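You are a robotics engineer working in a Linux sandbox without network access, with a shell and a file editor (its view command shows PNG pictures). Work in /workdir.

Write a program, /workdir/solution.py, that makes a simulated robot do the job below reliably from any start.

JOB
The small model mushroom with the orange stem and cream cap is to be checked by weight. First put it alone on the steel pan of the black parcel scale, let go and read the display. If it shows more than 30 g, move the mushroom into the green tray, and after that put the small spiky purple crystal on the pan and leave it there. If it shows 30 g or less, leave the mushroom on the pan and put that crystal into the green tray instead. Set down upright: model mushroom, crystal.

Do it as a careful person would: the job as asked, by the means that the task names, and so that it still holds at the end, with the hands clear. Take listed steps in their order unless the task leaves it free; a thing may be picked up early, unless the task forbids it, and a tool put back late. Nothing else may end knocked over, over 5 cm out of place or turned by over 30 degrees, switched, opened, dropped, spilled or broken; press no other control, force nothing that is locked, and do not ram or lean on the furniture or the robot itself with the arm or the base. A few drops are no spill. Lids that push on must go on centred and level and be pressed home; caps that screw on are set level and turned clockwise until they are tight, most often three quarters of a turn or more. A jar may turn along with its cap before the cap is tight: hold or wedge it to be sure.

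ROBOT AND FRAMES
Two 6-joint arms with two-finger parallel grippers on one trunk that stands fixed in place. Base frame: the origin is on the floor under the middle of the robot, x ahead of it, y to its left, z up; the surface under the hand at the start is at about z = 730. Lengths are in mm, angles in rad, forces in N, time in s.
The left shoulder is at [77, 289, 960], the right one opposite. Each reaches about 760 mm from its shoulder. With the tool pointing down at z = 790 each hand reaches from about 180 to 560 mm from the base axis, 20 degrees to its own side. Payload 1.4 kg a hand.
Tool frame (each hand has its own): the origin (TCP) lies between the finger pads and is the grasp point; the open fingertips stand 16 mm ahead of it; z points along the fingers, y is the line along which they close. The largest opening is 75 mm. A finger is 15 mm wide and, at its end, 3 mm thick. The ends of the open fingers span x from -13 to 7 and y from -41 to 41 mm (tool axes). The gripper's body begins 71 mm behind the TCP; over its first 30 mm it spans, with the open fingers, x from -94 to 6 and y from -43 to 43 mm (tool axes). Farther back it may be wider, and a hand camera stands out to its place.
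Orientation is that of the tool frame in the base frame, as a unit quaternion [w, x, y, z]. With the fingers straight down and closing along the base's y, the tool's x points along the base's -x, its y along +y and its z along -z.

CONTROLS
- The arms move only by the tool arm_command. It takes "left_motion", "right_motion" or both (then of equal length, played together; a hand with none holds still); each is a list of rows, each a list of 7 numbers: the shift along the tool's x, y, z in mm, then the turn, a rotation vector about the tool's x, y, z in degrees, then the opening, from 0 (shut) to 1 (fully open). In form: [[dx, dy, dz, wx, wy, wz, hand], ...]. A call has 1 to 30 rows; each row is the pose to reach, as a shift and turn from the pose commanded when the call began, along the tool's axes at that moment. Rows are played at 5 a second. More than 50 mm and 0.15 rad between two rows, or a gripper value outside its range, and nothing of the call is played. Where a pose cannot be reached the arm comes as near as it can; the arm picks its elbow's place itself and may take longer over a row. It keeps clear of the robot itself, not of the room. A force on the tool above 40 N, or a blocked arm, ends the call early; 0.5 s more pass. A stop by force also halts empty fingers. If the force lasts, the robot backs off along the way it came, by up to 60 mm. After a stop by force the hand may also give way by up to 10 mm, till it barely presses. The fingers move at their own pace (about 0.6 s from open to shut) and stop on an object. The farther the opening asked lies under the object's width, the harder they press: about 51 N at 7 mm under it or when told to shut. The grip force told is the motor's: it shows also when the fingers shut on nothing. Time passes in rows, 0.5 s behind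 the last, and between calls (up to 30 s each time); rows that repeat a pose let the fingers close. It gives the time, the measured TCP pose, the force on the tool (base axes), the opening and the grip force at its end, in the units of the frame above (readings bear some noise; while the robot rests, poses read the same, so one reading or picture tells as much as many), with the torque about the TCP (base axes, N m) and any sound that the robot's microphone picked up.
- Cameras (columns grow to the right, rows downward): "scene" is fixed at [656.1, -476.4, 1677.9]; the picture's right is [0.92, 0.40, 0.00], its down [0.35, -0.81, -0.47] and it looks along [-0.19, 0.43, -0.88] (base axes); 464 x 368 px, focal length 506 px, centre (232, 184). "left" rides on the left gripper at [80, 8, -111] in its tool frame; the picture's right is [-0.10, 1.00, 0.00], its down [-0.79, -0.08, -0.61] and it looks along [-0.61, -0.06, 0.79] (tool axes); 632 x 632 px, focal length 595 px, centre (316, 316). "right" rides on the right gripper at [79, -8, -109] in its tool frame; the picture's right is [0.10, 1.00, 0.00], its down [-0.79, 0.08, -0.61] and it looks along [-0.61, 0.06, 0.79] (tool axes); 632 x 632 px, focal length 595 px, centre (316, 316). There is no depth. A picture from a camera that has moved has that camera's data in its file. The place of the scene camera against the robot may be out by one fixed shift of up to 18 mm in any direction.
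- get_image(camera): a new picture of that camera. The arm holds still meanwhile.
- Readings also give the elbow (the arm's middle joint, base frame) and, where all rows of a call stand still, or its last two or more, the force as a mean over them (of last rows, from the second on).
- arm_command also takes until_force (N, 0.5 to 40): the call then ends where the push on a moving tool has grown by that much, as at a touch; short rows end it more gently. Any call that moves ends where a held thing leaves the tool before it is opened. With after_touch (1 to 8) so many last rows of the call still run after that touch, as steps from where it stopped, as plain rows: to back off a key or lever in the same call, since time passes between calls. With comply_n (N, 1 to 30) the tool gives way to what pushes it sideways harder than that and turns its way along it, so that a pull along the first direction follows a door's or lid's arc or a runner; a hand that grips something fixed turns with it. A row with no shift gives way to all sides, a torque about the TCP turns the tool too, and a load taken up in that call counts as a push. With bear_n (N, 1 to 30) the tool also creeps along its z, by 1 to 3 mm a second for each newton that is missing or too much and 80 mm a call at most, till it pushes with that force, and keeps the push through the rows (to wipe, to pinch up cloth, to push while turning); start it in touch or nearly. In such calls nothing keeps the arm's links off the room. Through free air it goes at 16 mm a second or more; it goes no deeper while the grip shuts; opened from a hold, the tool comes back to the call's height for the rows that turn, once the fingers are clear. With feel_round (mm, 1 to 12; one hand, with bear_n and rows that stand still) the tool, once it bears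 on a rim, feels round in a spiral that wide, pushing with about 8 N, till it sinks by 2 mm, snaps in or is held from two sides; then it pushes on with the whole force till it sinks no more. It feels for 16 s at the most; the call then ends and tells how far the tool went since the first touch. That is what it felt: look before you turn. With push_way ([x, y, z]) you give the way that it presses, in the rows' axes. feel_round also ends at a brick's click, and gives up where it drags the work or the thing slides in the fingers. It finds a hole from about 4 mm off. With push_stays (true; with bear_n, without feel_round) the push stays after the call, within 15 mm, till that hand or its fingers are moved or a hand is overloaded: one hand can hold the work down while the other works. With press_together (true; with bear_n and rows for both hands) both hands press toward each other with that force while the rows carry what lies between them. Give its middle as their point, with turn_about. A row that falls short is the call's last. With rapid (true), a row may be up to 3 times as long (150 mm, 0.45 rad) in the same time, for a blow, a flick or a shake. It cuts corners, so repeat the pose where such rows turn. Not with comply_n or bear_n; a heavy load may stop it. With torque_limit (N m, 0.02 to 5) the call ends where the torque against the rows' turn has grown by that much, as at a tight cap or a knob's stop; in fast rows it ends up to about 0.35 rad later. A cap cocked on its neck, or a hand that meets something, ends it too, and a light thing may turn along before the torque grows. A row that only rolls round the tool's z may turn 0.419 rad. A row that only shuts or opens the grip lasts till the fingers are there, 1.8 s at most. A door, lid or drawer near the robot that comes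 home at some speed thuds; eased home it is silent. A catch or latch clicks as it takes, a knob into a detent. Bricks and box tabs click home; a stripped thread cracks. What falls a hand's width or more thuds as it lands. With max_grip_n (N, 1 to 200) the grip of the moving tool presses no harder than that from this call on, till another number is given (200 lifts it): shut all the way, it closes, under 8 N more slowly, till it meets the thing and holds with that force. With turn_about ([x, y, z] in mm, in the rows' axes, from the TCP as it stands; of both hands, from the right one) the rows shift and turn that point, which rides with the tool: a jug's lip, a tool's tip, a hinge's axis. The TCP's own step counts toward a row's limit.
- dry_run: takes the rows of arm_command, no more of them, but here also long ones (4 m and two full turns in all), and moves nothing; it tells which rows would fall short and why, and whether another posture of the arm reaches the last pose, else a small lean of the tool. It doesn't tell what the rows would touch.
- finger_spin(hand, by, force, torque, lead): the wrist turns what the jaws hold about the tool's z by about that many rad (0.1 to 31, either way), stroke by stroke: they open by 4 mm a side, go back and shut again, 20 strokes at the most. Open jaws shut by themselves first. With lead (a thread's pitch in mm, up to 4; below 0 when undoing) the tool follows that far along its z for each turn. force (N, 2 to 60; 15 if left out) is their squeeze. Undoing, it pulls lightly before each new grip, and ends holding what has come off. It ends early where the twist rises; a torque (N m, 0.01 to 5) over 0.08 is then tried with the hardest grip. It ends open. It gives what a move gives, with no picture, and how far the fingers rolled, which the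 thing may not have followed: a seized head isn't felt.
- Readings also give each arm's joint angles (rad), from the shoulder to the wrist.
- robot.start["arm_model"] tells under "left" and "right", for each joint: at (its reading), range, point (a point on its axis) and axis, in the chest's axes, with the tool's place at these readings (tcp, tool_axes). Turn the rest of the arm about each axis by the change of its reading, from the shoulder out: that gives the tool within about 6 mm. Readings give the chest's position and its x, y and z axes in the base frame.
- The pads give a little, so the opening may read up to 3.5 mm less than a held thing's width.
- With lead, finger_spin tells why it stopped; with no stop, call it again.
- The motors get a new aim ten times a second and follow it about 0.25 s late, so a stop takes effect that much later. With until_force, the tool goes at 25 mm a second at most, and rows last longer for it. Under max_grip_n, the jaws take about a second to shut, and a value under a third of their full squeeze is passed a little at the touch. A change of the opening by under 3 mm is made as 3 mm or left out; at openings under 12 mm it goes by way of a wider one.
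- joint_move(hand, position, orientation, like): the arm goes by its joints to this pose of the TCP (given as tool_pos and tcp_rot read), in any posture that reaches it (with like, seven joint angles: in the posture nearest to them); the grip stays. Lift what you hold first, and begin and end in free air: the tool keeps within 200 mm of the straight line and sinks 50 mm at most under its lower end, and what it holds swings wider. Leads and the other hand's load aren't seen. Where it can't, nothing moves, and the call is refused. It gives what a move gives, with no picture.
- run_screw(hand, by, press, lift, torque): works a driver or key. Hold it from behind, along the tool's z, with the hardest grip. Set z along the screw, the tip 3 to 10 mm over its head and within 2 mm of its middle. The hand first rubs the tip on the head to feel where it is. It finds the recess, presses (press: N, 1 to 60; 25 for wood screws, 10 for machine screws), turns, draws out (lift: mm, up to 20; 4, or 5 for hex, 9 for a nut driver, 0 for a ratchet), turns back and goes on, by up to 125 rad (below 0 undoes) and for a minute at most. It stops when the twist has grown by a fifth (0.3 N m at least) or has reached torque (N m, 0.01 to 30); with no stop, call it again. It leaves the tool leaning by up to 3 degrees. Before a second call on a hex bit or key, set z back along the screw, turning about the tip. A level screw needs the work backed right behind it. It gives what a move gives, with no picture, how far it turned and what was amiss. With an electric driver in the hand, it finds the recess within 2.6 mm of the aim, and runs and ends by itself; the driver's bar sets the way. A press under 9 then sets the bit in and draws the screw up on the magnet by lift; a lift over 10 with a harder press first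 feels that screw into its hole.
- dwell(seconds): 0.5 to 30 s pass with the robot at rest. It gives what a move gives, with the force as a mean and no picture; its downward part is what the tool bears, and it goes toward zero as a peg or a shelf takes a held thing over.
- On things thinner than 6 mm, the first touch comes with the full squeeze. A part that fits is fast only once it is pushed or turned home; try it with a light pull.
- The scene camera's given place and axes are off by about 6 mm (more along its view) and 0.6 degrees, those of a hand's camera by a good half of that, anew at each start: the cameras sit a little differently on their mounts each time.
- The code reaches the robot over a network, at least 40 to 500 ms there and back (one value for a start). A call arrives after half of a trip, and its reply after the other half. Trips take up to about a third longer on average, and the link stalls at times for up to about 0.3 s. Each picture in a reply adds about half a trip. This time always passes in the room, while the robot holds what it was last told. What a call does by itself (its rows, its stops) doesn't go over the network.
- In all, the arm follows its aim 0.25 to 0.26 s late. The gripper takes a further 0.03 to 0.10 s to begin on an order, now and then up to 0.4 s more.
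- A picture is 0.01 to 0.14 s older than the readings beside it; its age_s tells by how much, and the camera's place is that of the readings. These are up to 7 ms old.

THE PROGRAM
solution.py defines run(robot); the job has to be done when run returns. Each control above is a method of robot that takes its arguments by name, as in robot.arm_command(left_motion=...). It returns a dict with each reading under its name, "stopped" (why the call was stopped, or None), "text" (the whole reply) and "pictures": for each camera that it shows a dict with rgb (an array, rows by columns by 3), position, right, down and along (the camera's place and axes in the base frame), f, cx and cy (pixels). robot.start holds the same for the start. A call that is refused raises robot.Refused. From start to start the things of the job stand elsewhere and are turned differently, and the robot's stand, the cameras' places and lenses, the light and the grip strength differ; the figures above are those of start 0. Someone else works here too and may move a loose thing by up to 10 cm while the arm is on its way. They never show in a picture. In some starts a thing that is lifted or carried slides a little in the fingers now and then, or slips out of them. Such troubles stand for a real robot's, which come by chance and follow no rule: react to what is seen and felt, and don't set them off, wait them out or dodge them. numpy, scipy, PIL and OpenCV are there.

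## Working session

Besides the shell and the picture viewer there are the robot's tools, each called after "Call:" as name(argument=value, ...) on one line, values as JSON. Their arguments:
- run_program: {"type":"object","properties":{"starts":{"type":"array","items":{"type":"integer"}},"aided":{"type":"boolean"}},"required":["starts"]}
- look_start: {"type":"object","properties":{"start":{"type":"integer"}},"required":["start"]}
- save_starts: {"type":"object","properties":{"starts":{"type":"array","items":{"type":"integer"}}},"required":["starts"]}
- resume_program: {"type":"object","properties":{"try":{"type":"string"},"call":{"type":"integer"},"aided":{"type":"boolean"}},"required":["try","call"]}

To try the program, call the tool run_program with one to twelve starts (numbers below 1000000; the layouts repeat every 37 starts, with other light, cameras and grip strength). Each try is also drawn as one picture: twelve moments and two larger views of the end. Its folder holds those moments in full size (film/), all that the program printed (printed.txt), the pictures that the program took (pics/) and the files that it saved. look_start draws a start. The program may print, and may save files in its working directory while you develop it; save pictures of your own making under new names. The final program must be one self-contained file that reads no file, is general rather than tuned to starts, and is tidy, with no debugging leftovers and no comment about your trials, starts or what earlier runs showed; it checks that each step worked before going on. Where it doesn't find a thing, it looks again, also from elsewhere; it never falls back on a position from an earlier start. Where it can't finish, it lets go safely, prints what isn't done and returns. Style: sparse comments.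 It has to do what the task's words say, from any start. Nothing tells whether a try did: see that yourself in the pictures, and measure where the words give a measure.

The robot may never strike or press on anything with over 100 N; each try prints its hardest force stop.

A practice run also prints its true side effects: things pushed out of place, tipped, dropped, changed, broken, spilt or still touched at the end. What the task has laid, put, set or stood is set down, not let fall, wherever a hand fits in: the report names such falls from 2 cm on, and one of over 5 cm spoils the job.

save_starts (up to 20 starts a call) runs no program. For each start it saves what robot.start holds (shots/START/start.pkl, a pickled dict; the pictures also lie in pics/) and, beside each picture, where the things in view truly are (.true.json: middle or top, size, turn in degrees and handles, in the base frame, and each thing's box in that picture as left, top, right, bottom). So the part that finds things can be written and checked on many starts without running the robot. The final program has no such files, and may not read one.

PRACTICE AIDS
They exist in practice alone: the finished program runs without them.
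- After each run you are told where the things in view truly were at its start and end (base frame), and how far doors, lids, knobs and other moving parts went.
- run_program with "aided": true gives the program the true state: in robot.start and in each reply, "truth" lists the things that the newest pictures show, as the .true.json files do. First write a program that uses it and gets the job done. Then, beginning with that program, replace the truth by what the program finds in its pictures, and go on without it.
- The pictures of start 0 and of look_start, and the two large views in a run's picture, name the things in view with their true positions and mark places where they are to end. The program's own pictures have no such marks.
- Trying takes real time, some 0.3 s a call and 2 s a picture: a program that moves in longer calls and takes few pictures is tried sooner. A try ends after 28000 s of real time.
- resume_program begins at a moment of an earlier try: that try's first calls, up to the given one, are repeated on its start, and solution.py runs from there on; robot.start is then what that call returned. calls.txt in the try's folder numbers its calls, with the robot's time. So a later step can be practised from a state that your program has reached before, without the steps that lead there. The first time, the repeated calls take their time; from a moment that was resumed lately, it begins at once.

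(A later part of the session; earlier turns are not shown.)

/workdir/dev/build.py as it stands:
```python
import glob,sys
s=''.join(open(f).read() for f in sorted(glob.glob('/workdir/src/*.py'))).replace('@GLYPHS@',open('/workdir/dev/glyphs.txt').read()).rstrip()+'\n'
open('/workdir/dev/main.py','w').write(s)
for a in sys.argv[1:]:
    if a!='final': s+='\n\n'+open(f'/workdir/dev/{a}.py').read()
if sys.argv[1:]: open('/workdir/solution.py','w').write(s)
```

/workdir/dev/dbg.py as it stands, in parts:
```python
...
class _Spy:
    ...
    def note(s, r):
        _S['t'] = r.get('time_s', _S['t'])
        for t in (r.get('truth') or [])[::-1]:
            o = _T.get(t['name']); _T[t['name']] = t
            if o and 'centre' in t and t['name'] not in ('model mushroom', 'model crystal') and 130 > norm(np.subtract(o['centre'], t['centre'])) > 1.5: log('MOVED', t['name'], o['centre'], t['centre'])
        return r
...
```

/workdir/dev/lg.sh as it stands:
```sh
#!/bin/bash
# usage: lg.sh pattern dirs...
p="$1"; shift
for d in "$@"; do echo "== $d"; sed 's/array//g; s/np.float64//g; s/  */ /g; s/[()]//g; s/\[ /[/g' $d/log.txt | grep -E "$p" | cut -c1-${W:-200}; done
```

```bash
cd /workdir && W=150 dev/lg.sh 'align|calibrate|ring|MOVED|TROUBLE|correct_h|cpu|STOP' runs/011*
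```

```text
== runs/011_start9
 14.4 #9 align left True [-11.4 -9.7 -0. -0.8 2.2 -2.3] [-0.6 -0.3 0.1 1.8 2.3 0.7] [-6.1 -16.6 2. ]
 17.3 #11 align left True [0.4 1.6 0.2 0.2 0.2 -0.2] [-0.4 0.1 0.2 2.2 2.4 0.7] [-4.3 -17.6 1.4]
 17.3 #11 calibrate left [702.2 31.6 2.9] eye 2 [-1. 4. 3.3]
 28.1 #16 align right True [-22.6 3. 11.8 -1.9 4.2 4.6] [-0.1 1.5 -0.6 -3.7 0.4 2.2] [-31.7 -10.6 -1.6]
 32.5 #18 align right False [0. 0. 0. 0. 0. 0.] [-0.1 1.5 -0.6 -3.7 0.4 2.2] [-31.7 -10.6 -1.6]
 35.8 #20 align right True [1.8 -2.8 -4.6 0.1 -0.4 -0.1] [-0.2 0.7 -0.7 -4.4 0.1 1.9] [-34.9 -13.1 -2.5]
 35.8 #20 calibrate right [703.2 32.5 2.9] eye 2 [3.8 -0.4 -4.8]
 44.3 #24 find_ring [-4.3 4.5 -3.9]
 66.5 #37 correct_height -7.9
 97.4 #55 bring ok
106.8 #58 align left True [1.2 0.9 -1.9 0.2 0.2 0.1] [-0.3 -0.3 -0.2 2.2 2.6 0.7] [-5.3 -17.3 0.1]
110.0 #60 align left True [1.9 -1.2 0.1 0.1 0.1 0.3] [-0.3 -0.1 -0.1 2. 2.6 0.6] [-3.9 -18. -0.4]
121.0 #65 align left True [-2.4 1.4 -0.9 -0.4 -0.3 -0.3] [-0.6 -0.1 0.3 1.9 2.3 0.4] [-2.8 -14.7 0.8]
125.1 #67 align left True [-0.3 -0.2 0. -0.1 -0. -0. ] [-0.6 -0.1 0.3 1.9 2.2 0.5] [-2.9 -14.5 0.9]
135.2 #73 correct_height -2.2
150.0 #78 MOVED model frog [500.0, -160.0, 745.0] [890.0, -20.0, 757.0]
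150.0 #79 MOVED model frog [890.0, -20.0, 757.0] [500.0, -160.0, 745.0]
150.0 #79 MOVED model frog [500.0, -160.0, 745.0] [890.0, -20.0, 757.0]
150.0 #79 align left True [-2.7 -2.5 1. -0.1 -0.1 -0.1] [-0.8 -0.2 0.1 2.2 2.2 0.4] [-5. -14.6 0.4]
150.0 #80 MOVED model frog [890.0, -20.0, 757.0] [500.0, -160.0, 745.0]
150.0 #80 MOVED model frog [500.0, -160.0, 745.0] [890.0, -20.0, 757.0]
153.8 #81 MOVED model frog [890.0, -20.0, 757.0] [500.0, -160.0, 745.0]
153.8 #81 MOVED model frog [500.0, -160.0, 745.0] [890.0, -20.0, 757.0]
153.8 #82 MOVED model frog [890.0, -20.0, 757.0] [500.0, -160.0, 745.0]
153.8 #82 MOVED model frog [500.0, -160.0, 745.0] [890.0, -20.0, 757.0]
156.2 #83 MOVED model frog [890.0, -20.0, 757.0] [500.0, -160.0, 745.0]
156.2 #83 MOVED model frog [500.0, -160.0, 745.0] [890.0, -20.0, 757.0]
157.4 #84 MOVED model frog [890.0, -20.0, 757.0] [500.0, -160.0, 745.0]
157.4 #84 MOVED model frog [500.0, -160.0, 745.0] [890.0, -20.0, 757.0]
158.5 #85 MOVED model frog [890.0, -20.0, 757.0] [500.0, -160.0, 745.0]
158.5 #85 MOVED model frog [500.0, -160.0, 745.0] [890.0, -20.0, 757.0]
159.7 #86 MOVED model frog [890.0, -20.0, 757.0] [500.0, -160.0, 745.0]
159.7 #86 MOVED model frog [500.0, -160.0, 745.0] [890.0, -20.0, 757.0]
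160.8 #87 MOVED model frog [890.0, -20.0, 757.0] [500.0, -160.0, 745.0]
160.8 #87 MOVED model frog [500.0, -160.0, 745.0] [890.0, -20.0, 757.0]
162.0 #88 MOVED model frog [890.0, -20.0, 757.0] [500.0, -160.0, 745.0]
162.0 #88 MOVED model frog [500.0, -160.0, 745.0] [890.0, -20.0, 757.0]
163.1 #89 MOVED model frog [890.0, -20.0, 757.0] [500.0, -160.0, 745.0]
163.1 #89 MOVED model frog [500.0, -160.0, 745.0] [890.0, -20.0, 757.0]
165.3 #90 MOVED model frog [890.0, -20.0, 757.0] [500.0, -160.0, 745.0]
165.3 #90 MOVED model frog [500.0, -160.0, 745.0] [890.0, -20.0, 757.0]
167.0 #91 MOVED model frog [890.0, -20.0, 757.0] [500.0, -160.0, 745.0]
167.0 #91 MOVED model frog [500.0, -160.0, 745.0] [890.0, -20.0, 757.0]
169.3 #92 MOVED model frog [890.0, -20.0, 757.0] [500.0, -160.0, 745.0]
169.3 #93 MOVED model frog [500.0, -160.0, 745.0] [890.0, -20.0, 757.0]
169.3 #93 MOVED model frog [890.0, -20.0, 757.0] [500.0, -160.0, 745.0]
169.3 #93 bring ok
192.8 #108 correct_height -3.8
225.2 #131 bring ok
230.1 #133 bring ok
230.1 #134 bring ok
230.1 #134 cpu 28.149084711
```

```bash
cd /workdir && sed -i "s/and norm(np.subtract(o\['centre'\], t\['centre'\])) > 1.5/and 130 > norm(np.subtract(o['centre'], t['centre'])) > 1.5/" dev/dbg.py && python3 dev/build.py dbg && grep -c "130 > norm" solution.py
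```

```text
1
```

Call:
run_program(starts=[10,26,22,13,15,17,20], aided=true)

```text
start 10: the program ran to its end; ended at 175 s after 140 calls; force stops 0; side effects: none; picture: runs/012_start10/film.png
truly, at the start (base frame, mm): model mushroom middle [542.0, -294.0, 761.0], turned -83.0 degrees; parcel scale pan top [418.0, 90.0, 748.0], turned -90.0 degrees; finished parts tray middle [636.0, 25.0, 740.0], turned 3.0 degrees; model crystal middle [450.0, -71.0, 751.0], turned 130.0 degrees; parcel scale tare button middle [314.0, 35.0, 749.0], slid to -0.0 (shut 0.0, open 2.0); ring diorama middle [400.0, -365.0, 829.0], turned -142.0 degrees; parcel scale middle [400.0, 90.0, 739.0], turned -90.0 degrees; model penguin middle [335.0, -150.0, 747.0], turned -144.0 degrees; model cat middle [319.0, -268.0, 750.0], turned -126.0 degrees; model frog middle [400.0, -160.0, 745.0], turned -142.0 degrees; model turtle middle [336.0, -208.0, 738.0], turned -121.0 degrees; second jointed lizard sixth link middle [595.0, -280.0, 735.0], turned to -14.0 degrees (shut -30.0, open 30.0); first jointed lizard sixth link middle [560.0, -248.0, 735.0], turned to -14.0 degrees (shut -30.0, open 30.0)
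truly, at the end (base frame, mm): model mushroom middle [644.0, 22.0, 765.0], turned -13.0 degrees; parcel scale pan top [418.0, 90.0, 748.0], turned -90.0 degrees; finished parts tray middle [636.0, 25.0, 740.0], turned 3.0 degrees; model crystal middle [419.0, 90.0, 769.0], turned 144.0 degrees; ring diorama middle [400.0, -365.0, 829.0], turned -142.0 degrees; model cat middle [319.0, -268.0, 750.0], turned -126.0 degrees; model turtle middle [336.0, -208.0, 738.0], turned -121.0 degrees; model penguin middle [335.0, -150.0, 747.0], turned -144.0 degrees
truly, parts that move: parcel scale tare button slides from 0 (shut) to 2 (open) mm: -0 at the start, -0 to -0 on the way, -0 at the end; second jointed lizard sixth link turns from -30 (shut) to 30 (open) degrees: -14 at the start, -14 to -14 on the way, -14 at the end; first jointed lizard sixth link turns from -30 (shut) to 30 (open) degrees: -14 at the start, -14 to -14 on the way, -14 at the end; first jointed lizard fifth link turns from -30 (shut) to 30 (open) degrees: -22 at the start, -22 to -22 on the way, -22 at the end; first jointed lizard fourth link turns from -30 (shut) to 30 (open) degrees: -16 at the start, -16 to -16 on the way, -16 at the end; first jointed lizard third link turns from -30 (shut) to 30 (open) degrees: 8 at the start, 8 to 8 on the way, 8 at the end; second jointed lizard fifth link turns from -30 (shut) to 30 (open) degrees: -22 at the start, -22 to -22 on the way, -22 at the end; second jointed lizard fourth link turns from -30 (shut) to 30 (open) degrees: -16 at the start, -16 to -16 on the way, -16 at the end
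The display shows 55 g.
Done.

start 26: the program ran to its end; ended at 164 s after 83 calls; force stops 0; side effects: mushroom tipped; picture: runs/012_start26/film.png
truly, at the start (base frame, mm): model mushroom middle [653.0, -229.0, 761.0], turned -95.0 degrees; parcel scale pan top [518.0, 140.0, 748.0], turned -90.0 degrees; finished parts tray middle [681.0, 166.0, 740.0], turned 88.0 degrees; model crystal middle [530.0, 10.0, 751.0], turned 107.0 degrees; parcel scale tare button middle [414.0, 85.0, 749.0], slid to -0.0 (shut 0.0, open 2.0); parcel scale middle [500.0, 140.0, 739.0], turned -90.0 degrees; ring diorama middle [500.0, -315.0, 829.0], turned -142.0 degrees; model penguin middle [435.0, -100.0, 747.0], turned -144.0 degrees; model frog middle [500.0, -110.0, 745.0], turned -142.0 degrees; model cat middle [419.0, -218.0, 750.0], turned -126.0 degrees; model turtle middle [436.0, -158.0, 738.0], turned -121.0 degrees
truly, at the end (base frame, mm): model mushroom middle [626.0, -238.0, 753.0], turned -27.0 degrees; parcel scale pan top [518.0, 140.0, 748.0], turned -90.0 degrees; finished parts tray middle [681.0, 166.0, 740.0], turned 88.0 degrees; model crystal middle [530.0, 10.0, 751.0], turned 107.0 degrees; ring diorama middle [499.0, -316.0, 829.0], turned -142.0 degrees; first jointed lizard sixth link middle [660.0, -197.0, 735.0], turned to -14.2 degrees (shut -30.0, open 30.0); first jointed lizard fifth link middle [688.0, -186.0, 736.0], turned to -22.5 degrees (shut -30.0, open 30.0); second jointed lizard sixth link middle [695.0, -230.0, 735.0], turned to -14.0 degrees (shut -30.0, open 30.0); first jointed lizard fourth link middle [710.0, -167.0, 736.0], turned to -16.3 degrees (shut -30.0, open 30.0); first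 jointed lizard third link middle [725.0, -141.0, 737.0], turned to 8.0 degrees (shut -30.0, open 30.0); second jointed lizard fifth link middle [722.0, -229.0, 735.0], turned to -22.0 degrees (shut -30.0, open 30.0); first jointed lizard second link middle [738.0, -115.0, 738.0], turned to 18.0 degrees (shut -30.0, open 30.0); second jointed lizard fourth link middle [748.0, -219.0, 736.0], turned to -16.0 degrees (shut -30.0, open 30.0); second jointed lizard third link middle [769.0, -201.0, 737.0], turned to 8.0 degrees (shut -30.0, open 30.0); first jointed lizard first link middle [756.0, -92.0, 738.0], turned to 14.0 degrees (shut -30.0, open 30.0); parcel scale tare button middle [414.0, 85.0, 749.0], slid to -0.0 (shut 0.0, open 2.0)
truly, parts that move: parcel scale tare button slides from 0 (shut) to 2 (open) mm: -0 at the start, -0 to -0 on the way, -0 at the end; first jointed lizard sixth link turns from -30 (shut) to 30 (open) degrees: -14 at the start, -14.2 to -14 on the way, -14.2 at the end; first jointed lizard fifth link turns from -30 (shut) to 30 (open) degrees: -22 at the start, -22.5 to -22 on the way, -22.5 at the end; first jointed lizard fourth link turns from -30 (shut) to 30 (open) degrees: -16 at the start, -16.3 to -16 on the way, -16.3 at the end; first jointed lizard third link turns from -30 (shut) to 30 (open) degrees: 8 at the start, 8 to 8 on the way, 8 at the end; first jointed lizard second link turns from -30 (shut) to 30 (open) degrees: 18 at the start, 18 to 18 on the way, 18 at the end; second jointed lizard sixth link turns from -30 (shut) to 30 (open) degrees: -14 at the start, -14 to -14 on the way, -14 at the end; second jointed lizard fifth link turns from -30 (shut) to 30 (open) degrees: -22 at the start, -22 to -22 on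 the way, -22 at the end
Trying again: the right arm stopped: stopped in row 4 (right hand): the held thing left the tool; the commanded pose is now the measured one.
Trying again: the right arm stopped: stopped in row 1 (right hand): the held thing left the tool; the commanded pose is now the measured one.
Trying again: there is no safe way to move the mushroom.
Trying again: there is no safe way to move the mushroom.
Trying again: there is no safe way to move the mushroom.
Trying again: there is no safe way to move the mushroom.
Trying again: there is no safe way to move the mushroom.
Trying again: there is no safe way to move the mushroom.
Stopped because the mushroom could not be brought to the pan. Not done: weighing the mushroom; putting the mushroom and the crystal where the weight says.

start 22: the program ran to its end; ended at 193 s after 146 calls; force stops 0; side effects: none; picture: runs/012_start22/film.png
truly, at the start (base frame, mm): model mushroom middle [546.0, -184.0, 761.0], turned 178.0 degrees; parcel scale pan top [468.0, 140.0, 748.0], turned -90.0 degrees; finished parts tray middle [675.0, 158.0, 740.0], turned -15.0 degrees; model crystal middle [548.0, 8.0, 751.0], turned 91.0 degrees; parcel scale tare button middle [364.0, 85.0, 749.0], slid to -0.0 (shut 0.0, open 2.0); parcel scale middle [450.0, 140.0, 739.0], turned -90.0 degrees; ring diorama middle [450.0, -315.0, 829.0], turned -142.0 degrees; model penguin middle [385.0, -100.0, 747.0], turned -144.0 degrees; model frog middle [450.0, -110.0, 745.0], turned -142.0 degrees; model cat middle [369.0, -218.0, 750.0], turned -126.0 degrees; model turtle middle [386.0, -158.0, 738.0], turned -121.0 degrees
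truly, at the end (base frame, mm): model mushroom middle [696.0, 149.0, 765.0], turned -13.0 degrees; parcel scale pan top [468.0, 140.0, 748.0], turned -90.0 degrees; finished parts tray middle [675.0, 158.0, 740.0], turned -15.0 degrees; model crystal middle [481.0, 136.0, 769.0], turned 100.0 degrees; ring diorama middle [450.0, -315.0, 829.0], turned -142.0 degrees; model cat middle [369.0, -218.0, 750.0], turned -126.0 degrees
truly, parts that move: parcel scale tare button slides from 0 (shut) to 2 (open) mm: -0 at the start, -0 to -0 on the way, -0 at the end; first jointed lizard sixth link turns from -30 (shut) to 30 (open) degrees: -14 at the start, -14 to -14 on the way, -14 at the end; first jointed lizard fifth link turns from -30 (shut) to 30 (open) degrees: -22 at the start, -22 to -22 on the way, -22 at the end; first jointed lizard fourth link turns from -30 (shut) to 30 (open) degrees: -16 at the start, -16 to -16 on the way, -16 at the end; second jointed lizard sixth link turns from -30 (shut) to 30 (open) degrees: -14 at the start, -14 to -14 on the way, -14 at the end; first jointed lizard third link turns from -30 (shut) to 30 (open) degrees: 8 at the start, 8 to 8 on the way, 8 at the end; first jointed lizard second link turns from -30 (shut) to 30 (open) degrees: 18 at the start, 18 to 18 on the way, 18 at the end; second jointed lizard fifth link turns from -30 (shut) to 30 (open) degrees: -22 at the start, -22 to -22 on the way, -22 at the end
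The display shows 55 g.
Trying again: the left arm stopped: stopped in row 7 (left hand): the held thing left the tool; the commanded pose is now the measured one.
Trying again: the left arm stopped: stopped in row 1 (left hand): the held thing left the tool; the commanded pose is now the measured one.
Done.

start 13: the program ran to its end; ended at 183 s after 142 calls; force stops 0; side effects: none; picture: runs/012_start13/film.png
truly, at the start (base frame, mm): model mushroom middle [528.0, -161.0, 761.0], turned -50.0 degrees; parcel scale pan top [418.0, 90.0, 748.0], turned -90.0 degrees; finished parts tray middle [577.0, 82.0, 740.0], turned -92.0 degrees; model crystal middle [418.0, -46.0, 751.0], turned -49.0 degrees; parcel scale middle [400.0, 90.0, 739.0], turned -90.0 degrees; parcel scale tare button middle [314.0, 35.0, 749.0], slid to -0.0 (shut 0.0, open 2.0); ring diorama middle [400.0, -365.0, 829.0], turned -142.0 degrees; model cat middle [319.0, -268.0, 750.0], turned -126.0 degrees; model penguin middle [335.0, -150.0, 747.0], turned -144.0 degrees; model turtle middle [336.0, -208.0, 738.0], turned -121.0 degrees; model frog middle [400.0, -160.0, 745.0], turned -142.0 degrees
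truly, at the end (base frame, mm): model mushroom middle [584.0, 80.0, 765.0], turned -9.0 degrees; parcel scale pan top [418.0, 90.0, 748.0], turned -90.0 degrees; finished parts tray middle [577.0, 82.0, 740.0], turned -92.0 degrees; model crystal middle [424.0, 96.0, 769.0], turned -35.0 degrees; ring diorama middle [400.0, -365.0, 829.0], turned -142.0 degrees; model cat middle [319.0, -268.0, 750.0], turned -126.0 degrees; model turtle middle [336.0, -208.0, 738.0], turned -121.0 degrees; model penguin middle [335.0, -150.0, 747.0], turned -144.0 degrees; model frog middle [400.0, -160.0, 745.0], turned -142.0 degrees
truly, parts that move: parcel scale tare button slides from 0 (shut) to 2 (open) mm: -0 at the start, -0 to -0 on the way, -0 at the end; first jointed lizard sixth link turns from -30 (shut) to 30 (open) degrees: -14 at the start, -14 to -14 on the way, -14 at the end; first jointed lizard fifth link turns from -30 (shut) to 30 (open) degrees: -22 at the start, -22 to -22 on the way, -22 at the end; first jointed lizard fourth link turns from -30 (shut) to 30 (open) degrees: -16 at the start, -16 to -16 on the way, -16 at the end; second jointed lizard sixth link turns from -30 (shut) to 30 (open) degrees: -14 at the start, -14 to -14 on the way, -14 at the end; first jointed lizard third link turns from -30 (shut) to 30 (open) degrees: 8 at the start, 8 to 8 on the way, 8 at the end; first jointed lizard second link turns from -30 (shut) to 30 (open) degrees: 18 at the start, 18 to 18 on the way, 18 at the end; second jointed lizard fifth link turns from -30 (shut) to 30 (open) degrees: -22 at the start, -22 to -22 on the way, -22 at the end
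Trying again: the mushroom is not where it was.
The display shows 55 g.
Done.

start 15: the program ran to its end; ended at 181 s after 129 calls; force stops 0; side effects: none; picture: runs/012_start15/film.png
truly, at the start (base frame, mm): model mushroom middle [464.0, -277.0, 761.0], turned -105.0 degrees; parcel scale pan top [468.0, 40.0, 748.0], turned -90.0 degrees; finished parts tray middle [666.0, -1.0, 740.0], turned 158.0 degrees; model crystal middle [505.0, -84.0, 751.0], turned -159.0 degrees; ring diorama middle [450.0, -415.0, 829.0], turned -142.0 degrees; parcel scale tare button middle [364.0, -15.0, 749.0], slid to -0.0 (shut 0.0, open 2.0); model cat middle [369.0, -318.0, 750.0], turned -126.0 degrees; parcel scale middle [450.0, 40.0, 739.0], turned -90.0 degrees; model turtle middle [386.0, -258.0, 738.0], turned -121.0 degrees; model penguin middle [385.0, -200.0, 747.0], turned -144.0 degrees; model frog middle [450.0, -210.0, 745.0], turned -142.0 degrees
truly, at the end (base frame, mm): model mushroom middle [659.0, 3.0, 765.0], turned -27.0 degrees; parcel scale pan top [468.0, 40.0, 748.0], turned -90.0 degrees; finished parts tray middle [666.0, -1.0, 740.0], turned 158.0 degrees; model crystal middle [466.0, 36.0, 769.0], turned -141.0 degrees; ring diorama middle [450.0, -415.0, 829.0], turned -142.0 degrees; model cat middle [369.0, -318.0, 750.0], turned -126.0 degrees; model turtle middle [386.0, -258.0, 738.0], turned -121.0 degrees; model penguin middle [385.0, -200.0, 747.0], turned -144.0 degrees; model frog middle [450.0, -210.0, 745.0], turned -142.0 degrees
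truly, parts that move: parcel scale tare button slides from 0 (shut) to 2 (open) mm: -0 at the start, -0 to -0 on the way, -0 at the end; first jointed lizard sixth link turns from -30 (shut) to 30 (open) degrees: -14 at the start, -14 to -14 on the way, -14 at the end; first jointed lizard fifth link turns from -30 (shut) to 30 (open) degrees: -22 at the start, -22 to -22 on the way, -22 at the end; first jointed lizard fourth link turns from -30 (shut) to 30 (open) degrees: -16 at the start, -16 to -16 on the way, -16 at the end; first jointed lizard third link turns from -30 (shut) to 30 (open) degrees: 8 at the start, 8 to 8 on the way, 8 at the end; first jointed lizard second link turns from -30 (shut) to 30 (open) degrees: 18 at the start, 18 to 18 on the way, 18 at the end; second jointed lizard sixth link turns from -30 (shut) to 30 (open) degrees: -14 at the start, -14 to -14 on the way, -14 at the end; second jointed lizard fifth link turns from -30 (shut) to 30 (open) degrees: -22 at the start, -22 to -22 on the way, -22 at the end
The display shows 55 g.
Done.

start 17: the program ran to its end; ended at 235 s after 128 calls; force stops 0; side effects: none; picture: runs/012_start17/film.png
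truly, at the start (base frame, mm): model mushroom middle [560.0, -248.0, 761.0], turned -65.0 degrees; parcel scale pan top [468.0, 40.0, 748.0], turned -90.0 degrees; finished parts tray middle [690.0, 26.0, 740.0], turned -73.0 degrees; model crystal middle [538.0, -127.0, 751.0], turned 9.0 degrees; ring diorama middle [450.0, -415.0, 829.0], turned -142.0 degrees; parcel scale tare button middle [364.0, -15.0, 749.0], slid to -0.0 (shut 0.0, open 2.0); model cat middle [369.0, -318.0, 750.0], turned -126.0 degrees; parcel scale middle [450.0, 40.0, 739.0], turned -90.0 degrees; model turtle middle [386.0, -258.0, 738.0], turned -121.0 degrees; model penguin middle [385.0, -200.0, 747.0], turned -144.0 degrees; model frog middle [450.0, -210.0, 745.0], turned -142.0 degrees
truly, at the end (base frame, mm): model mushroom middle [688.0, 38.0, 765.0], turned -23.0 degrees; parcel scale pan top [468.0, 40.0, 748.0], turned -90.0 degrees; finished parts tray middle [690.0, 26.0, 740.0], turned -73.0 degrees; model crystal middle [465.0, 40.0, 769.0], turned 31.0 degrees; ring diorama middle [450.0, -415.0, 829.0], turned -142.0 degrees; model cat middle [369.0, -318.0, 750.0], turned -126.0 degrees; model turtle middle [386.0, -258.0, 738.0], turned -121.0 degrees; model penguin middle [385.0, -200.0, 747.0], turned -144.0 degrees; model frog middle [450.0, -210.0, 745.0], turned -142.0 degrees
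truly, parts that move: parcel scale tare button slides from 0 (shut) to 2 (open) mm: -0 at the start, -0 to -0 on the way, -0 at the end; first jointed lizard sixth link turns from -30 (shut) to 30 (open) degrees: -14 at the start, -14 to -14 on the way, -14 at the end; first jointed lizard fifth link turns from -30 (shut) to 30 (open) degrees: -22 at the start, -22 to -22 on the way, -22 at the end; first jointed lizard fourth link turns from -30 (shut) to 30 (open) degrees: -16 at the start, -16 to -16 on the way, -16 at the end; second jointed lizard sixth link turns from -30 (shut) to 30 (open) degrees: -14 at the start, -14 to -14 on the way, -14 at the end; first jointed lizard third link turns from -30 (shut) to 30 (open) degrees: 8 at the start, 8 to 8 on the way, 8 at the end; first jointed lizard second link turns from -30 (shut) to 30 (open) degrees: 18 at the start, 18 to 18 on the way, 18 at the end; second jointed lizard fifth link turns from -30 (shut) to 30 (open) degrees: -22 at the start, -22 to -22 on the way, -22 at the end
The display shows 55 g.
Done.

start 20: the program ran to its end; ended at 183 s after 140 calls; force stops 0; side effects: none; picture: runs/012_start20/film.png
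truly, at the start (base frame, mm): model mushroom middle [607.0, -135.0, 761.0], turned 14.0 degrees; parcel scale pan top [468.0, 140.0, 748.0], turned -90.0 degrees; finished parts tray middle [702.0, 200.0, 740.0], turned -7.0 degrees; model crystal middle [589.0, -28.0, 751.0], turned 104.0 degrees; model penguin middle [385.0, -100.0, 747.0], turned -144.0 degrees; parcel scale tare button middle [364.0, 85.0, 749.0], slid to -0.0 (shut 0.0, open 2.0); model turtle middle [386.0, -158.0, 738.0], turned -121.0 degrees; parcel scale middle [450.0, 140.0, 739.0], turned -90.0 degrees; model cat middle [369.0, -218.0, 750.0], turned -126.0 degrees; model frog middle [450.0, -110.0, 745.0], turned -142.0 degrees; ring diorama middle [450.0, -315.0, 829.0], turned -142.0 degrees; first jointed lizard sixth link middle [610.0, -198.0, 735.0], turned to -14.0 degrees (shut -30.0, open 30.0); first jointed lizard fifth link middle [638.0, -186.0, 736.0], turned to -22.0 degrees (shut -30.0, open 30.0); first jointed lizard fourth link middle [660.0, -167.0, 736.0], turned to -16.0 degrees (shut -30.0, open 30.0); second jointed lizard sixth link middle [645.0, -230.0, 735.0], turned to -14.0 degrees (shut -30.0, open 30.0); first jointed lizard third link middle [674.0, -142.0, 737.0], turned to 8.0 degrees (shut -30.0, open 30.0)
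truly, at the end (base frame, mm): model mushroom middle [713.0, 199.0, 765.0], turned 106.0 degrees; parcel scale pan top [468.0, 140.0, 748.0], turned -90.0 degrees; finished parts tray middle [702.0, 200.0, 740.0], turned -7.0 degrees; model crystal middle [478.0, 149.0, 769.0], turned 148.0 degrees; ring diorama middle [450.0, -315.0, 829.0], turned -142.0 degrees
truly, parts that move: parcel scale tare button slides from 0 (shut) to 2 (open) mm: -0 at the start, -0 to -0 on the way, -0 at the end; first jointed lizard sixth link turns from -30 (shut) to 30 (open) degrees: -14 at the start, -14 to -14 on the way, -14 at the end; first jointed lizard fifth link turns from -30 (shut) to 30 (open) degrees: -22 at the start, -22 to -22 on the way, -22 at the end; first jointed lizard fourth link turns from -30 (shut) to 30 (open) degrees: -16 at the start, -16 to -16 on the way, -16 at the end; second jointed lizard sixth link turns from -30 (shut) to 30 (open) degrees: -14 at the start, -14 to -14 on the way, -14 at the end; first jointed lizard third link turns from -30 (shut) to 30 (open) degrees: 8 at the start, 8 to 8 on the way, 8 at the end; first jointed lizard second link turns from -30 (shut) to 30 (open) degrees: 18 at the start, 18 to 18 on the way, 18 at the end; first jointed lizard first link turns from -30 (shut) to 30 (open) degrees: 14 at the start, 14 to 14 on the way, 14 at the end
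The display shows 55 g.
Done.
```

```bash
cd /workdir && W=130 dev/lg.sh 'align.*False|find_ring|MOVED|TROUBLE|STOP|SOUND|eye [01]' runs/012* | head -70; grep -h correct_h runs/012*/log.txt | awk '{printf "%s ",$NF}'
```

```text
== runs/012_start10
 34.8 #24 find_ring [0.3 -2.5 -2.7]
110.0 #78 MOVED jointed lizard [693.0, -118.0, 741.0] [754.0, -208.0, 741.0]
110.0 #78 MOVED jointed lizard [754.0, -208.0, 741.0] [693.0, -118.0, 741.0]
110.0 #79 MOVED jointed lizard [693.0, -118.0, 741.0] [754.0, -208.0, 741.0]
110.0 #79 MOVED jointed lizard [754.0, -208.0, 741.0] [693.0, -118.0, 741.0]
110.0 #80 MOVED jointed lizard [693.0, -118.0, 741.0] [754.0, -208.0, 741.0]
110.0 #80 MOVED jointed lizard [754.0, -208.0, 741.0] [693.0, -118.0, 741.0]
112.0 #81 MOVED jointed lizard [693.0, -118.0, 741.0] [754.0, -208.0, 741.0]
112.0 #81 MOVED jointed lizard [754.0, -208.0, 741.0] [693.0, -118.0, 741.0]
112.0 #82 MOVED jointed lizard [693.0, -118.0, 741.0] [754.0, -208.0, 741.0]
112.0 #82 MOVED jointed lizard [754.0, -208.0, 741.0] [693.0, -118.0, 741.0]
113.1 #83 MOVED jointed lizard [693.0, -118.0, 741.0] [754.0, -208.0, 741.0]
113.1 #83 MOVED jointed lizard [754.0, -208.0, 741.0] [693.0, -118.0, 741.0]
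113.9 #84 MOVED jointed lizard [693.0, -118.0, 741.0] [754.0, -208.0, 741.0]
113.9 #84 MOVED jointed lizard [754.0, -208.0, 741.0] [693.0, -118.0, 741.0]
114.7 #85 MOVED jointed lizard [693.0, -118.0, 741.0] [754.0, -208.0, 741.0]
114.7 #85 MOVED jointed lizard [754.0, -208.0, 741.0] [693.0, -118.0, 741.0]
115.5 #86 MOVED jointed lizard [693.0, -118.0, 741.0] [754.0, -208.0, 741.0]
115.5 #86 MOVED jointed lizard [754.0, -208.0, 741.0] [693.0, -118.0, 741.0]
116.5 #87 MOVED jointed lizard [693.0, -118.0, 741.0] [754.0, -208.0, 741.0]
116.5 #87 MOVED jointed lizard [754.0, -208.0, 741.0] [693.0, -118.0, 741.0]
117.3 #88 MOVED jointed lizard [693.0, -118.0, 741.0] [754.0, -208.0, 741.0]
117.3 #88 MOVED jointed lizard [754.0, -208.0, 741.0] [693.0, -118.0, 741.0]
118.8 #89 MOVED jointed lizard [693.0, -118.0, 741.0] [754.0, -208.0, 741.0]
118.8 #89 MOVED jointed lizard [754.0, -208.0, 741.0] [693.0, -118.0, 741.0]
120.2 #90 MOVED jointed lizard [693.0, -118.0, 741.0] [754.0, -208.0, 741.0]
120.2 #90 MOVED jointed lizard [754.0, -208.0, 741.0] [693.0, -118.0, 741.0]
== runs/012_start13
 38.7 #26 find_ring [-1. -0.2 -3.6]
 51.0 #35 pick TROUBLE the mushroom is not where it was
== runs/012_start15
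 34.6 #22 find_ring [-3.9 -3.5 -4.1]
== runs/012_start17
 37.4 #18 find_ring [2.3 -0.3 -3.2]
149.1 #74 MOVED jointed lizard [743.0, -168.0, 741.0] [804.0, -258.0, 741.0]
149.1 #74 MOVED jointed lizard [804.0, -258.0, 741.0] [743.0, -168.0, 741.0]
149.1 #75 MOVED jointed lizard [743.0, -168.0, 741.0] [804.0, -258.0, 741.0]
149.1 #75 MOVED jointed lizard [804.0, -258.0, 741.0] [743.0, -168.0, 741.0]
149.1 #76 MOVED jointed lizard [743.0, -168.0, 741.0] [804.0, -258.0, 741.0]
149.1 #76 MOVED jointed lizard [804.0, -258.0, 741.0] [743.0, -168.0, 741.0]
153.2 #77 MOVED jointed lizard [743.0, -168.0, 741.0] [804.0, -258.0, 741.0]
153.2 #77 MOVED jointed lizard [804.0, -258.0, 741.0] [743.0, -168.0, 741.0]
153.2 #78 MOVED jointed lizard [743.0, -168.0, 741.0] [804.0, -258.0, 741.0]
153.2 #78 MOVED jointed lizard [804.0, -258.0, 741.0] [743.0, -168.0, 741.0]
155.5 #79 MOVED jointed lizard [743.0, -168.0, 741.0] [804.0, -258.0, 741.0]
155.5 #79 MOVED jointed lizard [804.0, -258.0, 741.0] [743.0, -168.0, 741.0]
156.8 #80 MOVED jointed lizard [743.0, -168.0, 741.0] [804.0, -258.0, 741.0]
156.8 #80 MOVED jointed lizard [804.0, -258.0, 741.0] [743.0, -168.0, 741.0]
158.1 #81 MOVED jointed lizard [743.0, -168.0, 741.0] [804.0, -258.0, 741.0]
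158.1 #81 MOVED jointed lizard [804.0, -258.0, 741.0] [743.0, -168.0, 741.0]
159.3 #82 MOVED jointed lizard [743.0, -168.0, 741.0] [804.0, -258.0, 741.0]
159.3 #82 MOVED jointed lizard [804.0, -258.0, 741.0] [743.0, -168.0, 741.0]
160.6 #83 MOVED jointed lizard [743.0, -168.0, 741.0] [804.0, -258.0, 741.0]
160.6 #83 MOVED jointed lizard [804.0, -258.0, 741.0] [743.0, -168.0, 741.0]
161.8 #84 MOVED jointed lizard [743.0, -168.0, 741.0] [804.0, -258.0, 741.0]
161.8 #84 MOVED jointed lizard [804.0, -258.0, 741.0] [743.0, -168.0, 741.0]
164.5 #85 MOVED jointed lizard [743.0, -168.0, 741.0] [804.0, -258.0, 741.0]
164.5 #85 MOVED jointed lizard [804.0, -258.0, 741.0] [743.0, -168.0, 741.0]
166.3 #86 MOVED jointed lizard [743.0, -168.0, 741.0] [804.0, -258.0, 741.0]
166.3 #86 MOVED jointed lizard [804.0, -258.0, 741.0] [743.0, -168.0, 741.0]
== runs/012_start20
 39.3 #28 find_ring [-5.1 -3.3 -1.4]
122.2 #85 MOVED jointed lizard [743.0, -68.0, 741.0] [804.0, -158.0, 741.0]
122.2 #85 MOVED jointed lizard [804.0, -158.0, 741.0] [743.0, -68.0, 741.0]
124.8 #88 MOVED jointed lizard [743.0, -68.0, 741.0] [804.0, -158.0, 741.0]
124.8 #88 MOVED jointed lizard [804.0, -158.0, 741.0] [743.0, -68.0, 741.0]
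124.8 #89 MOVED jointed lizard [743.0, -68.0, 741.0] [804.0, -158.0, 741.0]
124.8 #89 MOVED jointed lizard [804.0, -158.0, 741.0] [743.0, -68.0, 741.0]
124.8 #90 MOVED jointed lizard [743.0, -68.0, 741.0] [804.0, -158.0, 741.0]
-3.7 -2.0 3.0 -1.5 -2.4 -2.4 -1.9 -1.7 1.9 -2.5 3.0 -3.0 -1.9 -2.7 -2.8 -1.5 -2.8 -1.4 -1.8 -0.2 
```

```bash
cd /workdir && sed -i "s/('model mushroom', 'model crystal') and 130/('model mushroom', 'model crystal', 'jointed lizard') and 130/" dev/dbg.py; W=175 dev/lg.sh '.' runs/012_start26 | grep -vE 'MOVED joint|survey|candidates cry' | awk '/find_ring/{p=1} p' | head -58; W=175 dev/lg.sh '.' runs/012_start22 | grep -vE 'MOVED joint|survey|candidates cry|route' | grep -B9 -A24 -m1 STOPPED
```

```text
 37.9 #26 find_ring [3.5 -5.6 -2.3]
 37.9 #26 candidates mushroom [[652.1, -226.2, 730. ]]
 37.9 #26 route [336.6 -481.1 991.8 10.7 -0.1 14.9] [361.1 -406. 1059. -13.6 0. 22.1] cost [1.2 0.1 0. ]
 41.9 #27 follow r to [272.2 -497.7 1010. -43. 0. 20.1] err [-0.7 0.6 1.1 0.2 -0.2 0.2] lead [-0.2 -1.2 0.2] w 75.0
 41.9 #28 candidates mushroom [[652.1, -226.2, 730. ]]
 41.9 #28 locate ok
 41.9 #28 cheapest_move 16.0 'right', [652.1, -226.2, 775. , -42.9, 0. , 45. ], [513.8, 142.8, 793. , 44.3, 0. , 45. ]
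 41.9 #28 cheapest_move 16.0 'right', [652.1, -226.2, 775. , -42.9, 0. , 45. ], [513.8, 142.8, 793. , 44.3, 0. , 45. ]
 41.9 #28 route [394.9 -289.9 926.4 -21.7 -0.1 13.9] [443.6 -213.4 882.2 -21.9 -0.1 31.4] cost [0. 0.1 1. ]
 47.7 #29 follow r to [589. -167.6 821. -42.9 0. 45. ] err [-0.8 0.1 3.7 0.3 0.2 -0.1] lead [0.4 0.5 -6.2] w 75.0
 47.7 #30 measure mushroom [650.5, -225. , 731.1], [0., 0.] exp [652.1 -226.2 730. ] true [653.0, -229.0, 761.0], 0
 50.8 #31 follow r to [650.5 -225. 782.1 -42.9 0. 45. ] err [0.3 2. -1.5 0.3 -0.1 -0.1] lead [-1.8 -2.8 -5.1] w 75.0
 50.8 #32 measure mushroom [650.7, -227.9, 731.5], [0., 0.] exp [650.5 -225. 731.1] true [653.0, -229.0, 761.0], 0
 54.1 #33 follow r to [650.7 -227.9 776.5 -42.9 0. 45. ] err [3.5 -0.2 3.9 -0.1 0.5 0.5] lead [-2.4 -1.9 -3. ] w 75.0
 55.1 #34 follow r to [650.7 -227.9 776.5 -42.9 0. 45. ] err [-3.4 -1.2 -3.3 0. -0.7 -0.5] lead [-1.7 -1.4 -0.6] w 75.0
 56.0 #35 follow r to [650.7 -227.9 776.5 -42.9 0. 45. ] err [1.3 0.1 0.4 0.1 0.3 0.1] lead [0.6 -0.7 2.3] w 75.0
 56.0 #36 measure mushroom [650.5, -227.8, 731.8], [0., 0.] exp [650.7 -227.9 731.5] true [653.0, -229.0, 761.0], 0
 56.0 #37 correct_height -1.8
 61.8 #38 grip 0 48.4 [651.6 -227.6 774.6]
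 64.0 #39 STOPPED stopped in row 4 right hand: the held thing left the tool; the commanded pose is now the measured one
 64.0 #39 follow TROUBLE the right arm stopped: stopped in row 4 right hand: the held thing left the tool; the commanded pose is now the measured one
 64.0 #39 pick TROUBLE the right arm stopped: stopped in row 4 right hand: the held thing left the tool; the commanded pose is now the measured one
 66.2 #40 follow r to [586.5 -170.1 855.3 -42.8 -0.2 44.6] err [-0.1 0.1 -4.3 -0. -0.3 -0.2] lead [-1.5 -0.2 5.6] w 0.0
 68.4 #41 grip 75.0 75.0 [586.3 -170.4 850.2]
 68.4 #41 route [486.1 -197.5 884.2 -35.7 -0.4 23.4] [342. -344.9 969.7 -13.2 -0.2 29.8] cost [0.9 0.2 0. ]
 72.6 #42 follow r to [272.2 -497.7 1010. -43. 0. 20.1] err [-0.2 -0.3 -2. 0. -0. -0.3] lead [0.6 -0.2 1. ] w 75.0
 72.6 #43 candidates mushroom [[644. , -224.5, 730. ]]
 72.6 #43 candidates mushroom [[644. , -224.5, 730. ]]
 72.6 #43 route [332.5 -398.2 968.1 -42. -0. 18.9] [424.5 -232.5 924.7 -3.9 0. 19.7] cost [0. 0. 0.1]
 76.8 #44 follow r to [516. -168.8 894.1 -27. 0. 17.2] err [-0.4 -1.7 0.9 0.1 0.2 -0. ] lead [0.3 2.2 -3.5] w 75.0
 76.8 #45 measure mushroom [640.3, -222.6, 731. ], [0., 0.] exp [644. -224.5 730. ] true [646.0, -226.0, 761.0], 0
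 76.8 #45 locate ok
 76.8 #45 cheapest_move 17.4 'right', [640.3, -222.6, 776. , -54.9, 0. , 50. ], [513.8, 142.8, 793. , 44.3, 0. , 50. ]
 76.8 #45 cheapest_move 17.4 'right', [640.3, -222.6, 776. , -54.9, 0. , 50. ], [513.8, 142.8, 793. , 44.3, 0. , 50. ]
 76.8 #45 route [541.8 -150.2 866.1 -35.7 0.1 28.1] [549.1 -162.1 844.9 -47.1 0.1 39.2] cost [0.2 0.3 1.7]
 81.4 #46 follow r to [590.8 -152.2 822. -54.9 0. 50. ] err [0.4 -0.5 2. 0.1 0.3 -0.3] lead [-0.8 1.3 -4.6] w 75.0
 81.4 #47 measure mushroom [640.7, -219.9, 730.8], [0., 0.] exp [640.3 -222.6 731. ] true [646.0, -226.0, 761.0], 0
 85.0 #48 follow r to [640.7 -219.9 781.8 -54.9 0. 50. ] err [-2.1 -0.7 -2. -0.3 -0.3 -0.2] lead [2.4 0.3 -4.5] w 75.0
 85.0 #49 measure mushroom [642.1, -225.4, 730.1], [0., 0.] exp [640.7 -219.9 730.8] true [646.0, -226.0, 761.0], 0
 87.6 #50 follow r to [642.1 -225.4 775.1 -54.9 0. 50. ] err [-3.9 0.2 -6.4 0.3 -0.8 -0.2] lead [-1.5 -2.4 -7.9] w 75.0
 88.6 #51 follow r to [642.1 -225.4 775.1 -54.9 0. 50. ] err [-3.5 -1. -7. -0.1 -0.5 -0.3] lead [1.8 -1.3 -3.6] w 75.0
 89.6 #52 follow r to [642.1 -225.4 775.1 -54.9 0. 50. ] err [1. -0.7 1.1 -0.2 0.1 0. ] lead [0.3 -2.6 -3.7] w 75.0
 89.6 #53 measure mushroom [641.5, -223.3, 730.2], [0., 0.] exp [642.1 -225.4 730.1] true [646.0, -226.0, 761.0], 0
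 89.6 #54 correct_height -0.2
 94.9 #55 grip 0 47.5 [643.6 -226.1 779.3]
 96.5 #56 follow r to [643.6 -226.1 821.3 -54.9 -0.3 50.2] err [-1.2 -0.7 -9. -0.2 -0.5 -0.1] lead [4.6 -0.8 17.6] w 47.5
 97.5 #57 follow r to [643.6 -226.1 821.3 -54.9 -0.3 50.2] err [1.9 0.6 8.1 -0.1 0.8 0.3] lead [1.9 -0.8 8. ] w 48.4
 98.5 #58 STOPPED stopped in row 1 right hand: the held thing left the tool; the commanded pose is now the measured one
 98.5 #58 follow TROUBLE the right arm stopped: stopped in row 1 right hand: the held thing left the tool; the commanded pose is now the measured one
 98.5 #58 pick TROUBLE the right arm stopped: stopped in row 1 right hand: the held thing left the tool; the commanded pose is now the measured one
100.3 #59 grip 75.0 74.6 [645. -225.4 828.1]
100.3 #59 route [616.8 -179.5 932.7 -34.6 0.3 57.9] [425.7 -327.5 1058.2 -49.2 0. 31. ] cost [6.7 0.2 0.2]
105.1 #60 follow r to [272.2 -497.7 1010. -43. 0. 20.1] err [1.6 -1.6 -6. -0.2 0. -0.6] lead [-1.4 1.3 0.3] w 74.6
105.1 #61 candidates mushroom []
105.1 #61 candidates mushroom []
105.1 #61 route [351.6 -386.1 981.3 -40.2 0. 18.8] [431.4 -231.1 919.7 -7.7 0. 15.9] cost [0. 0.1 0.1]
109.1 #62 follow r to [513.4 -168. 894.3 -26.9 0. 17.2] err [-3.5 -4.2 -6.1 -0.1 -0.1 0. ] lead [3.7 4.7 3.4] w 74.6
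109.1 #63 measure mushroom [632.2, -206.2, 750.7], [-22.9, -52.2] exp [641.5 -223.3 730.2] true [626.0, -238.0, 753.0], 84
103.7 #74 follow l to [485.4 151.3 794.9 -19.1 0. 45. ] err [1.5 0.9 2.4 0.5 0.2 0.2] lead [-2.9 1.1 -6.1] w 74.9
104.4 #75 follow l to [485.4 151.3 794.9 -19.1 0. 45. ] err [-0.1 0.3 -1.4 0. -0. -0.2] lead [-2.8 0.8 -4.7] w 74.9
104.4 #76 measure mushroom [485.1, 151.2, 749.5], [0., 0.] exp [485.4 151.3 749.9] true [474.0, 139.0, 779.0], 0
104.4 #77 correct_height -1.5
108.8 #78 grip 0 48.6 [485.1 151.4 792.3]
110.0 #79 follow l to [485.1 151.4 816.3 -19.1 -0.2 45.1] err [-3.8 1.9 -6.5 0. -0.1 -1.1] lead [5.9 -2.5 9.4] w 49.7
110.8 #80 follow l to [485.1 151.4 816.3 -19.1 -0.2 45.1] err [1.2 -1. 0.4 -0.1 0.2 0.1] lead [5.6 -2.6 10. ] w 48.3
110.8 #81 check_hold grip in tool [8.3 0.4 13. ] axis [4.3 -3.7] foot [486.1 152.3 756.3] true [480.0, 138.0, 786.0], 1
110.8 #81 pick ok
113.7 #82 STOPPED stopped in row 7 left hand: the held thing left the tool; the commanded pose is now the measured one
113.7 #82 follow TROUBLE the left arm stopped: stopped in row 7 left hand: the held thing left the tool; the commanded pose is now the measured one
113.7 #82 place TROUBLE the left arm stopped: stopped in row 7 left hand: the held thing left the tool; the commanded pose is now the measured one
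115.7 #83 follow l to [496.8 171.6 873.3 -8.1 -1.2 47.8] err [3.2 0.2 0.6 -0.1 -0. 0.4] lead [-4.4 -0.2 2.2] w 0.0
117.5 #84 grip 75.0 74.9 [498.4 171.6 872.6]
120.8 #85 follow l to [272.2 497.7 1010. 43. 0. 20.1] err [-0.9 0.1 -2.5 -0.1 -0. -0.3] lead [1.5 0.4 2. ] w 74.9
120.8 #86 candidates mushroom [[549.9, 165.7, 748. ]]
120.8 #86 candidates mushroom [[549.9, 165.7, 748. ]]
124.2 #87 follow l to [417.5 211. 910.8 -15.3 0. 17.2] err [-1.1 2.3 -0.1 0.3 0.2 -0.2] lead [3.8 -4.6 -0.5] w 74.9
124.2 #88 measure mushroom [546.7, 166.7, 749.4], [0., 0.] exp [549.9 165.7 748. ] true [538.0, 155.0, 779.0], 0
124.2 #88 locate ok
124.2 #88 cheapest_move 6.8 'left', [546.7, 166.7, 794.4, -15.3, 0. , 45. ], [687.9, 167.7, 779. , -11.9, 0. , 45. ]
127.2 #89 follow l to [463.7 189.4 840.4 -15.3 0. 45. ] err [-0.8 2.2 -1.4 0.1 0.1 -0.5] lead [-2.1 -1.8 -4. ] w 74.9
127.2 #90 align left True [0.8 -1.1 1.6 0.1 -0. 0.1] [0.3 0.1 -0. -2.8 1.5 -0.5] [-0.9 4.3 1.9]
127.2 #90 measure mushroom [547.9, 165.7, 749.8], [0., 0.] exp [546.7 166.7 749.4] true [538.0, 155.0, 779.0], 0
130.2 #91 follow l to [547.9 165.7 800.8 -15.3 0. 45. ] err [0. -1.7 0.5 0.4 0.1 -0.1] lead [0.3 -0.1 -2.1] w 74.9
130.2 #92 measure mushroom [549.9, 165.4, 749.9], [0., 0.] exp [547.9 165.7 749.8] true [538.0, 155.0, 779.0], 0
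131.8 #93 follow l to [549.9 165.4 794.9 -15.3 0. 45. ] err [0.1 -0.8 1.3 0. -0.1 0.2] lead [1. -0.4 -2.6] w 74.9
131.8 #94 measure mushroom [549.4, 167.5, 750.4], [0., 0.] exp [549.9 165.4 749.9] true [538.0, 155.0, 779.0], 0
133.4 #95 follow l to [549.4 167.5 795.4 -15.3 0. 45. ] err [0.5 0.7 -0.3 -0.1 -0. 0.4] lead [2.1 -1.2 7.1] w 74.9
133.4 #96 measure mushroom [548.2, 168.2, 750.8], [0., 0.] exp [549.4 167.5 750.4] true [538.0, 155.0, 779.0], 0
133.4 #97 correct_height -2.8
137.4 #98 grip 0 48.3 [549.1 167.9 793.1]
138.7 #99 follow l to [549.1 167.9 817.1 -15.4 -0.1 45.3] err [-3.1 0.3 -4.6 -0.1 0.1 -0.7] lead [6.1 -1.2 12.3] w 48.3
139.5 #100 follow l to [549.1 167.9 817.1 -15.4 -0.1 45.3] err [-1.9 -0.4 -0.9 -0.1 -0. -0.4] lead [7.6 -0.7 12.9] w 48.3
```

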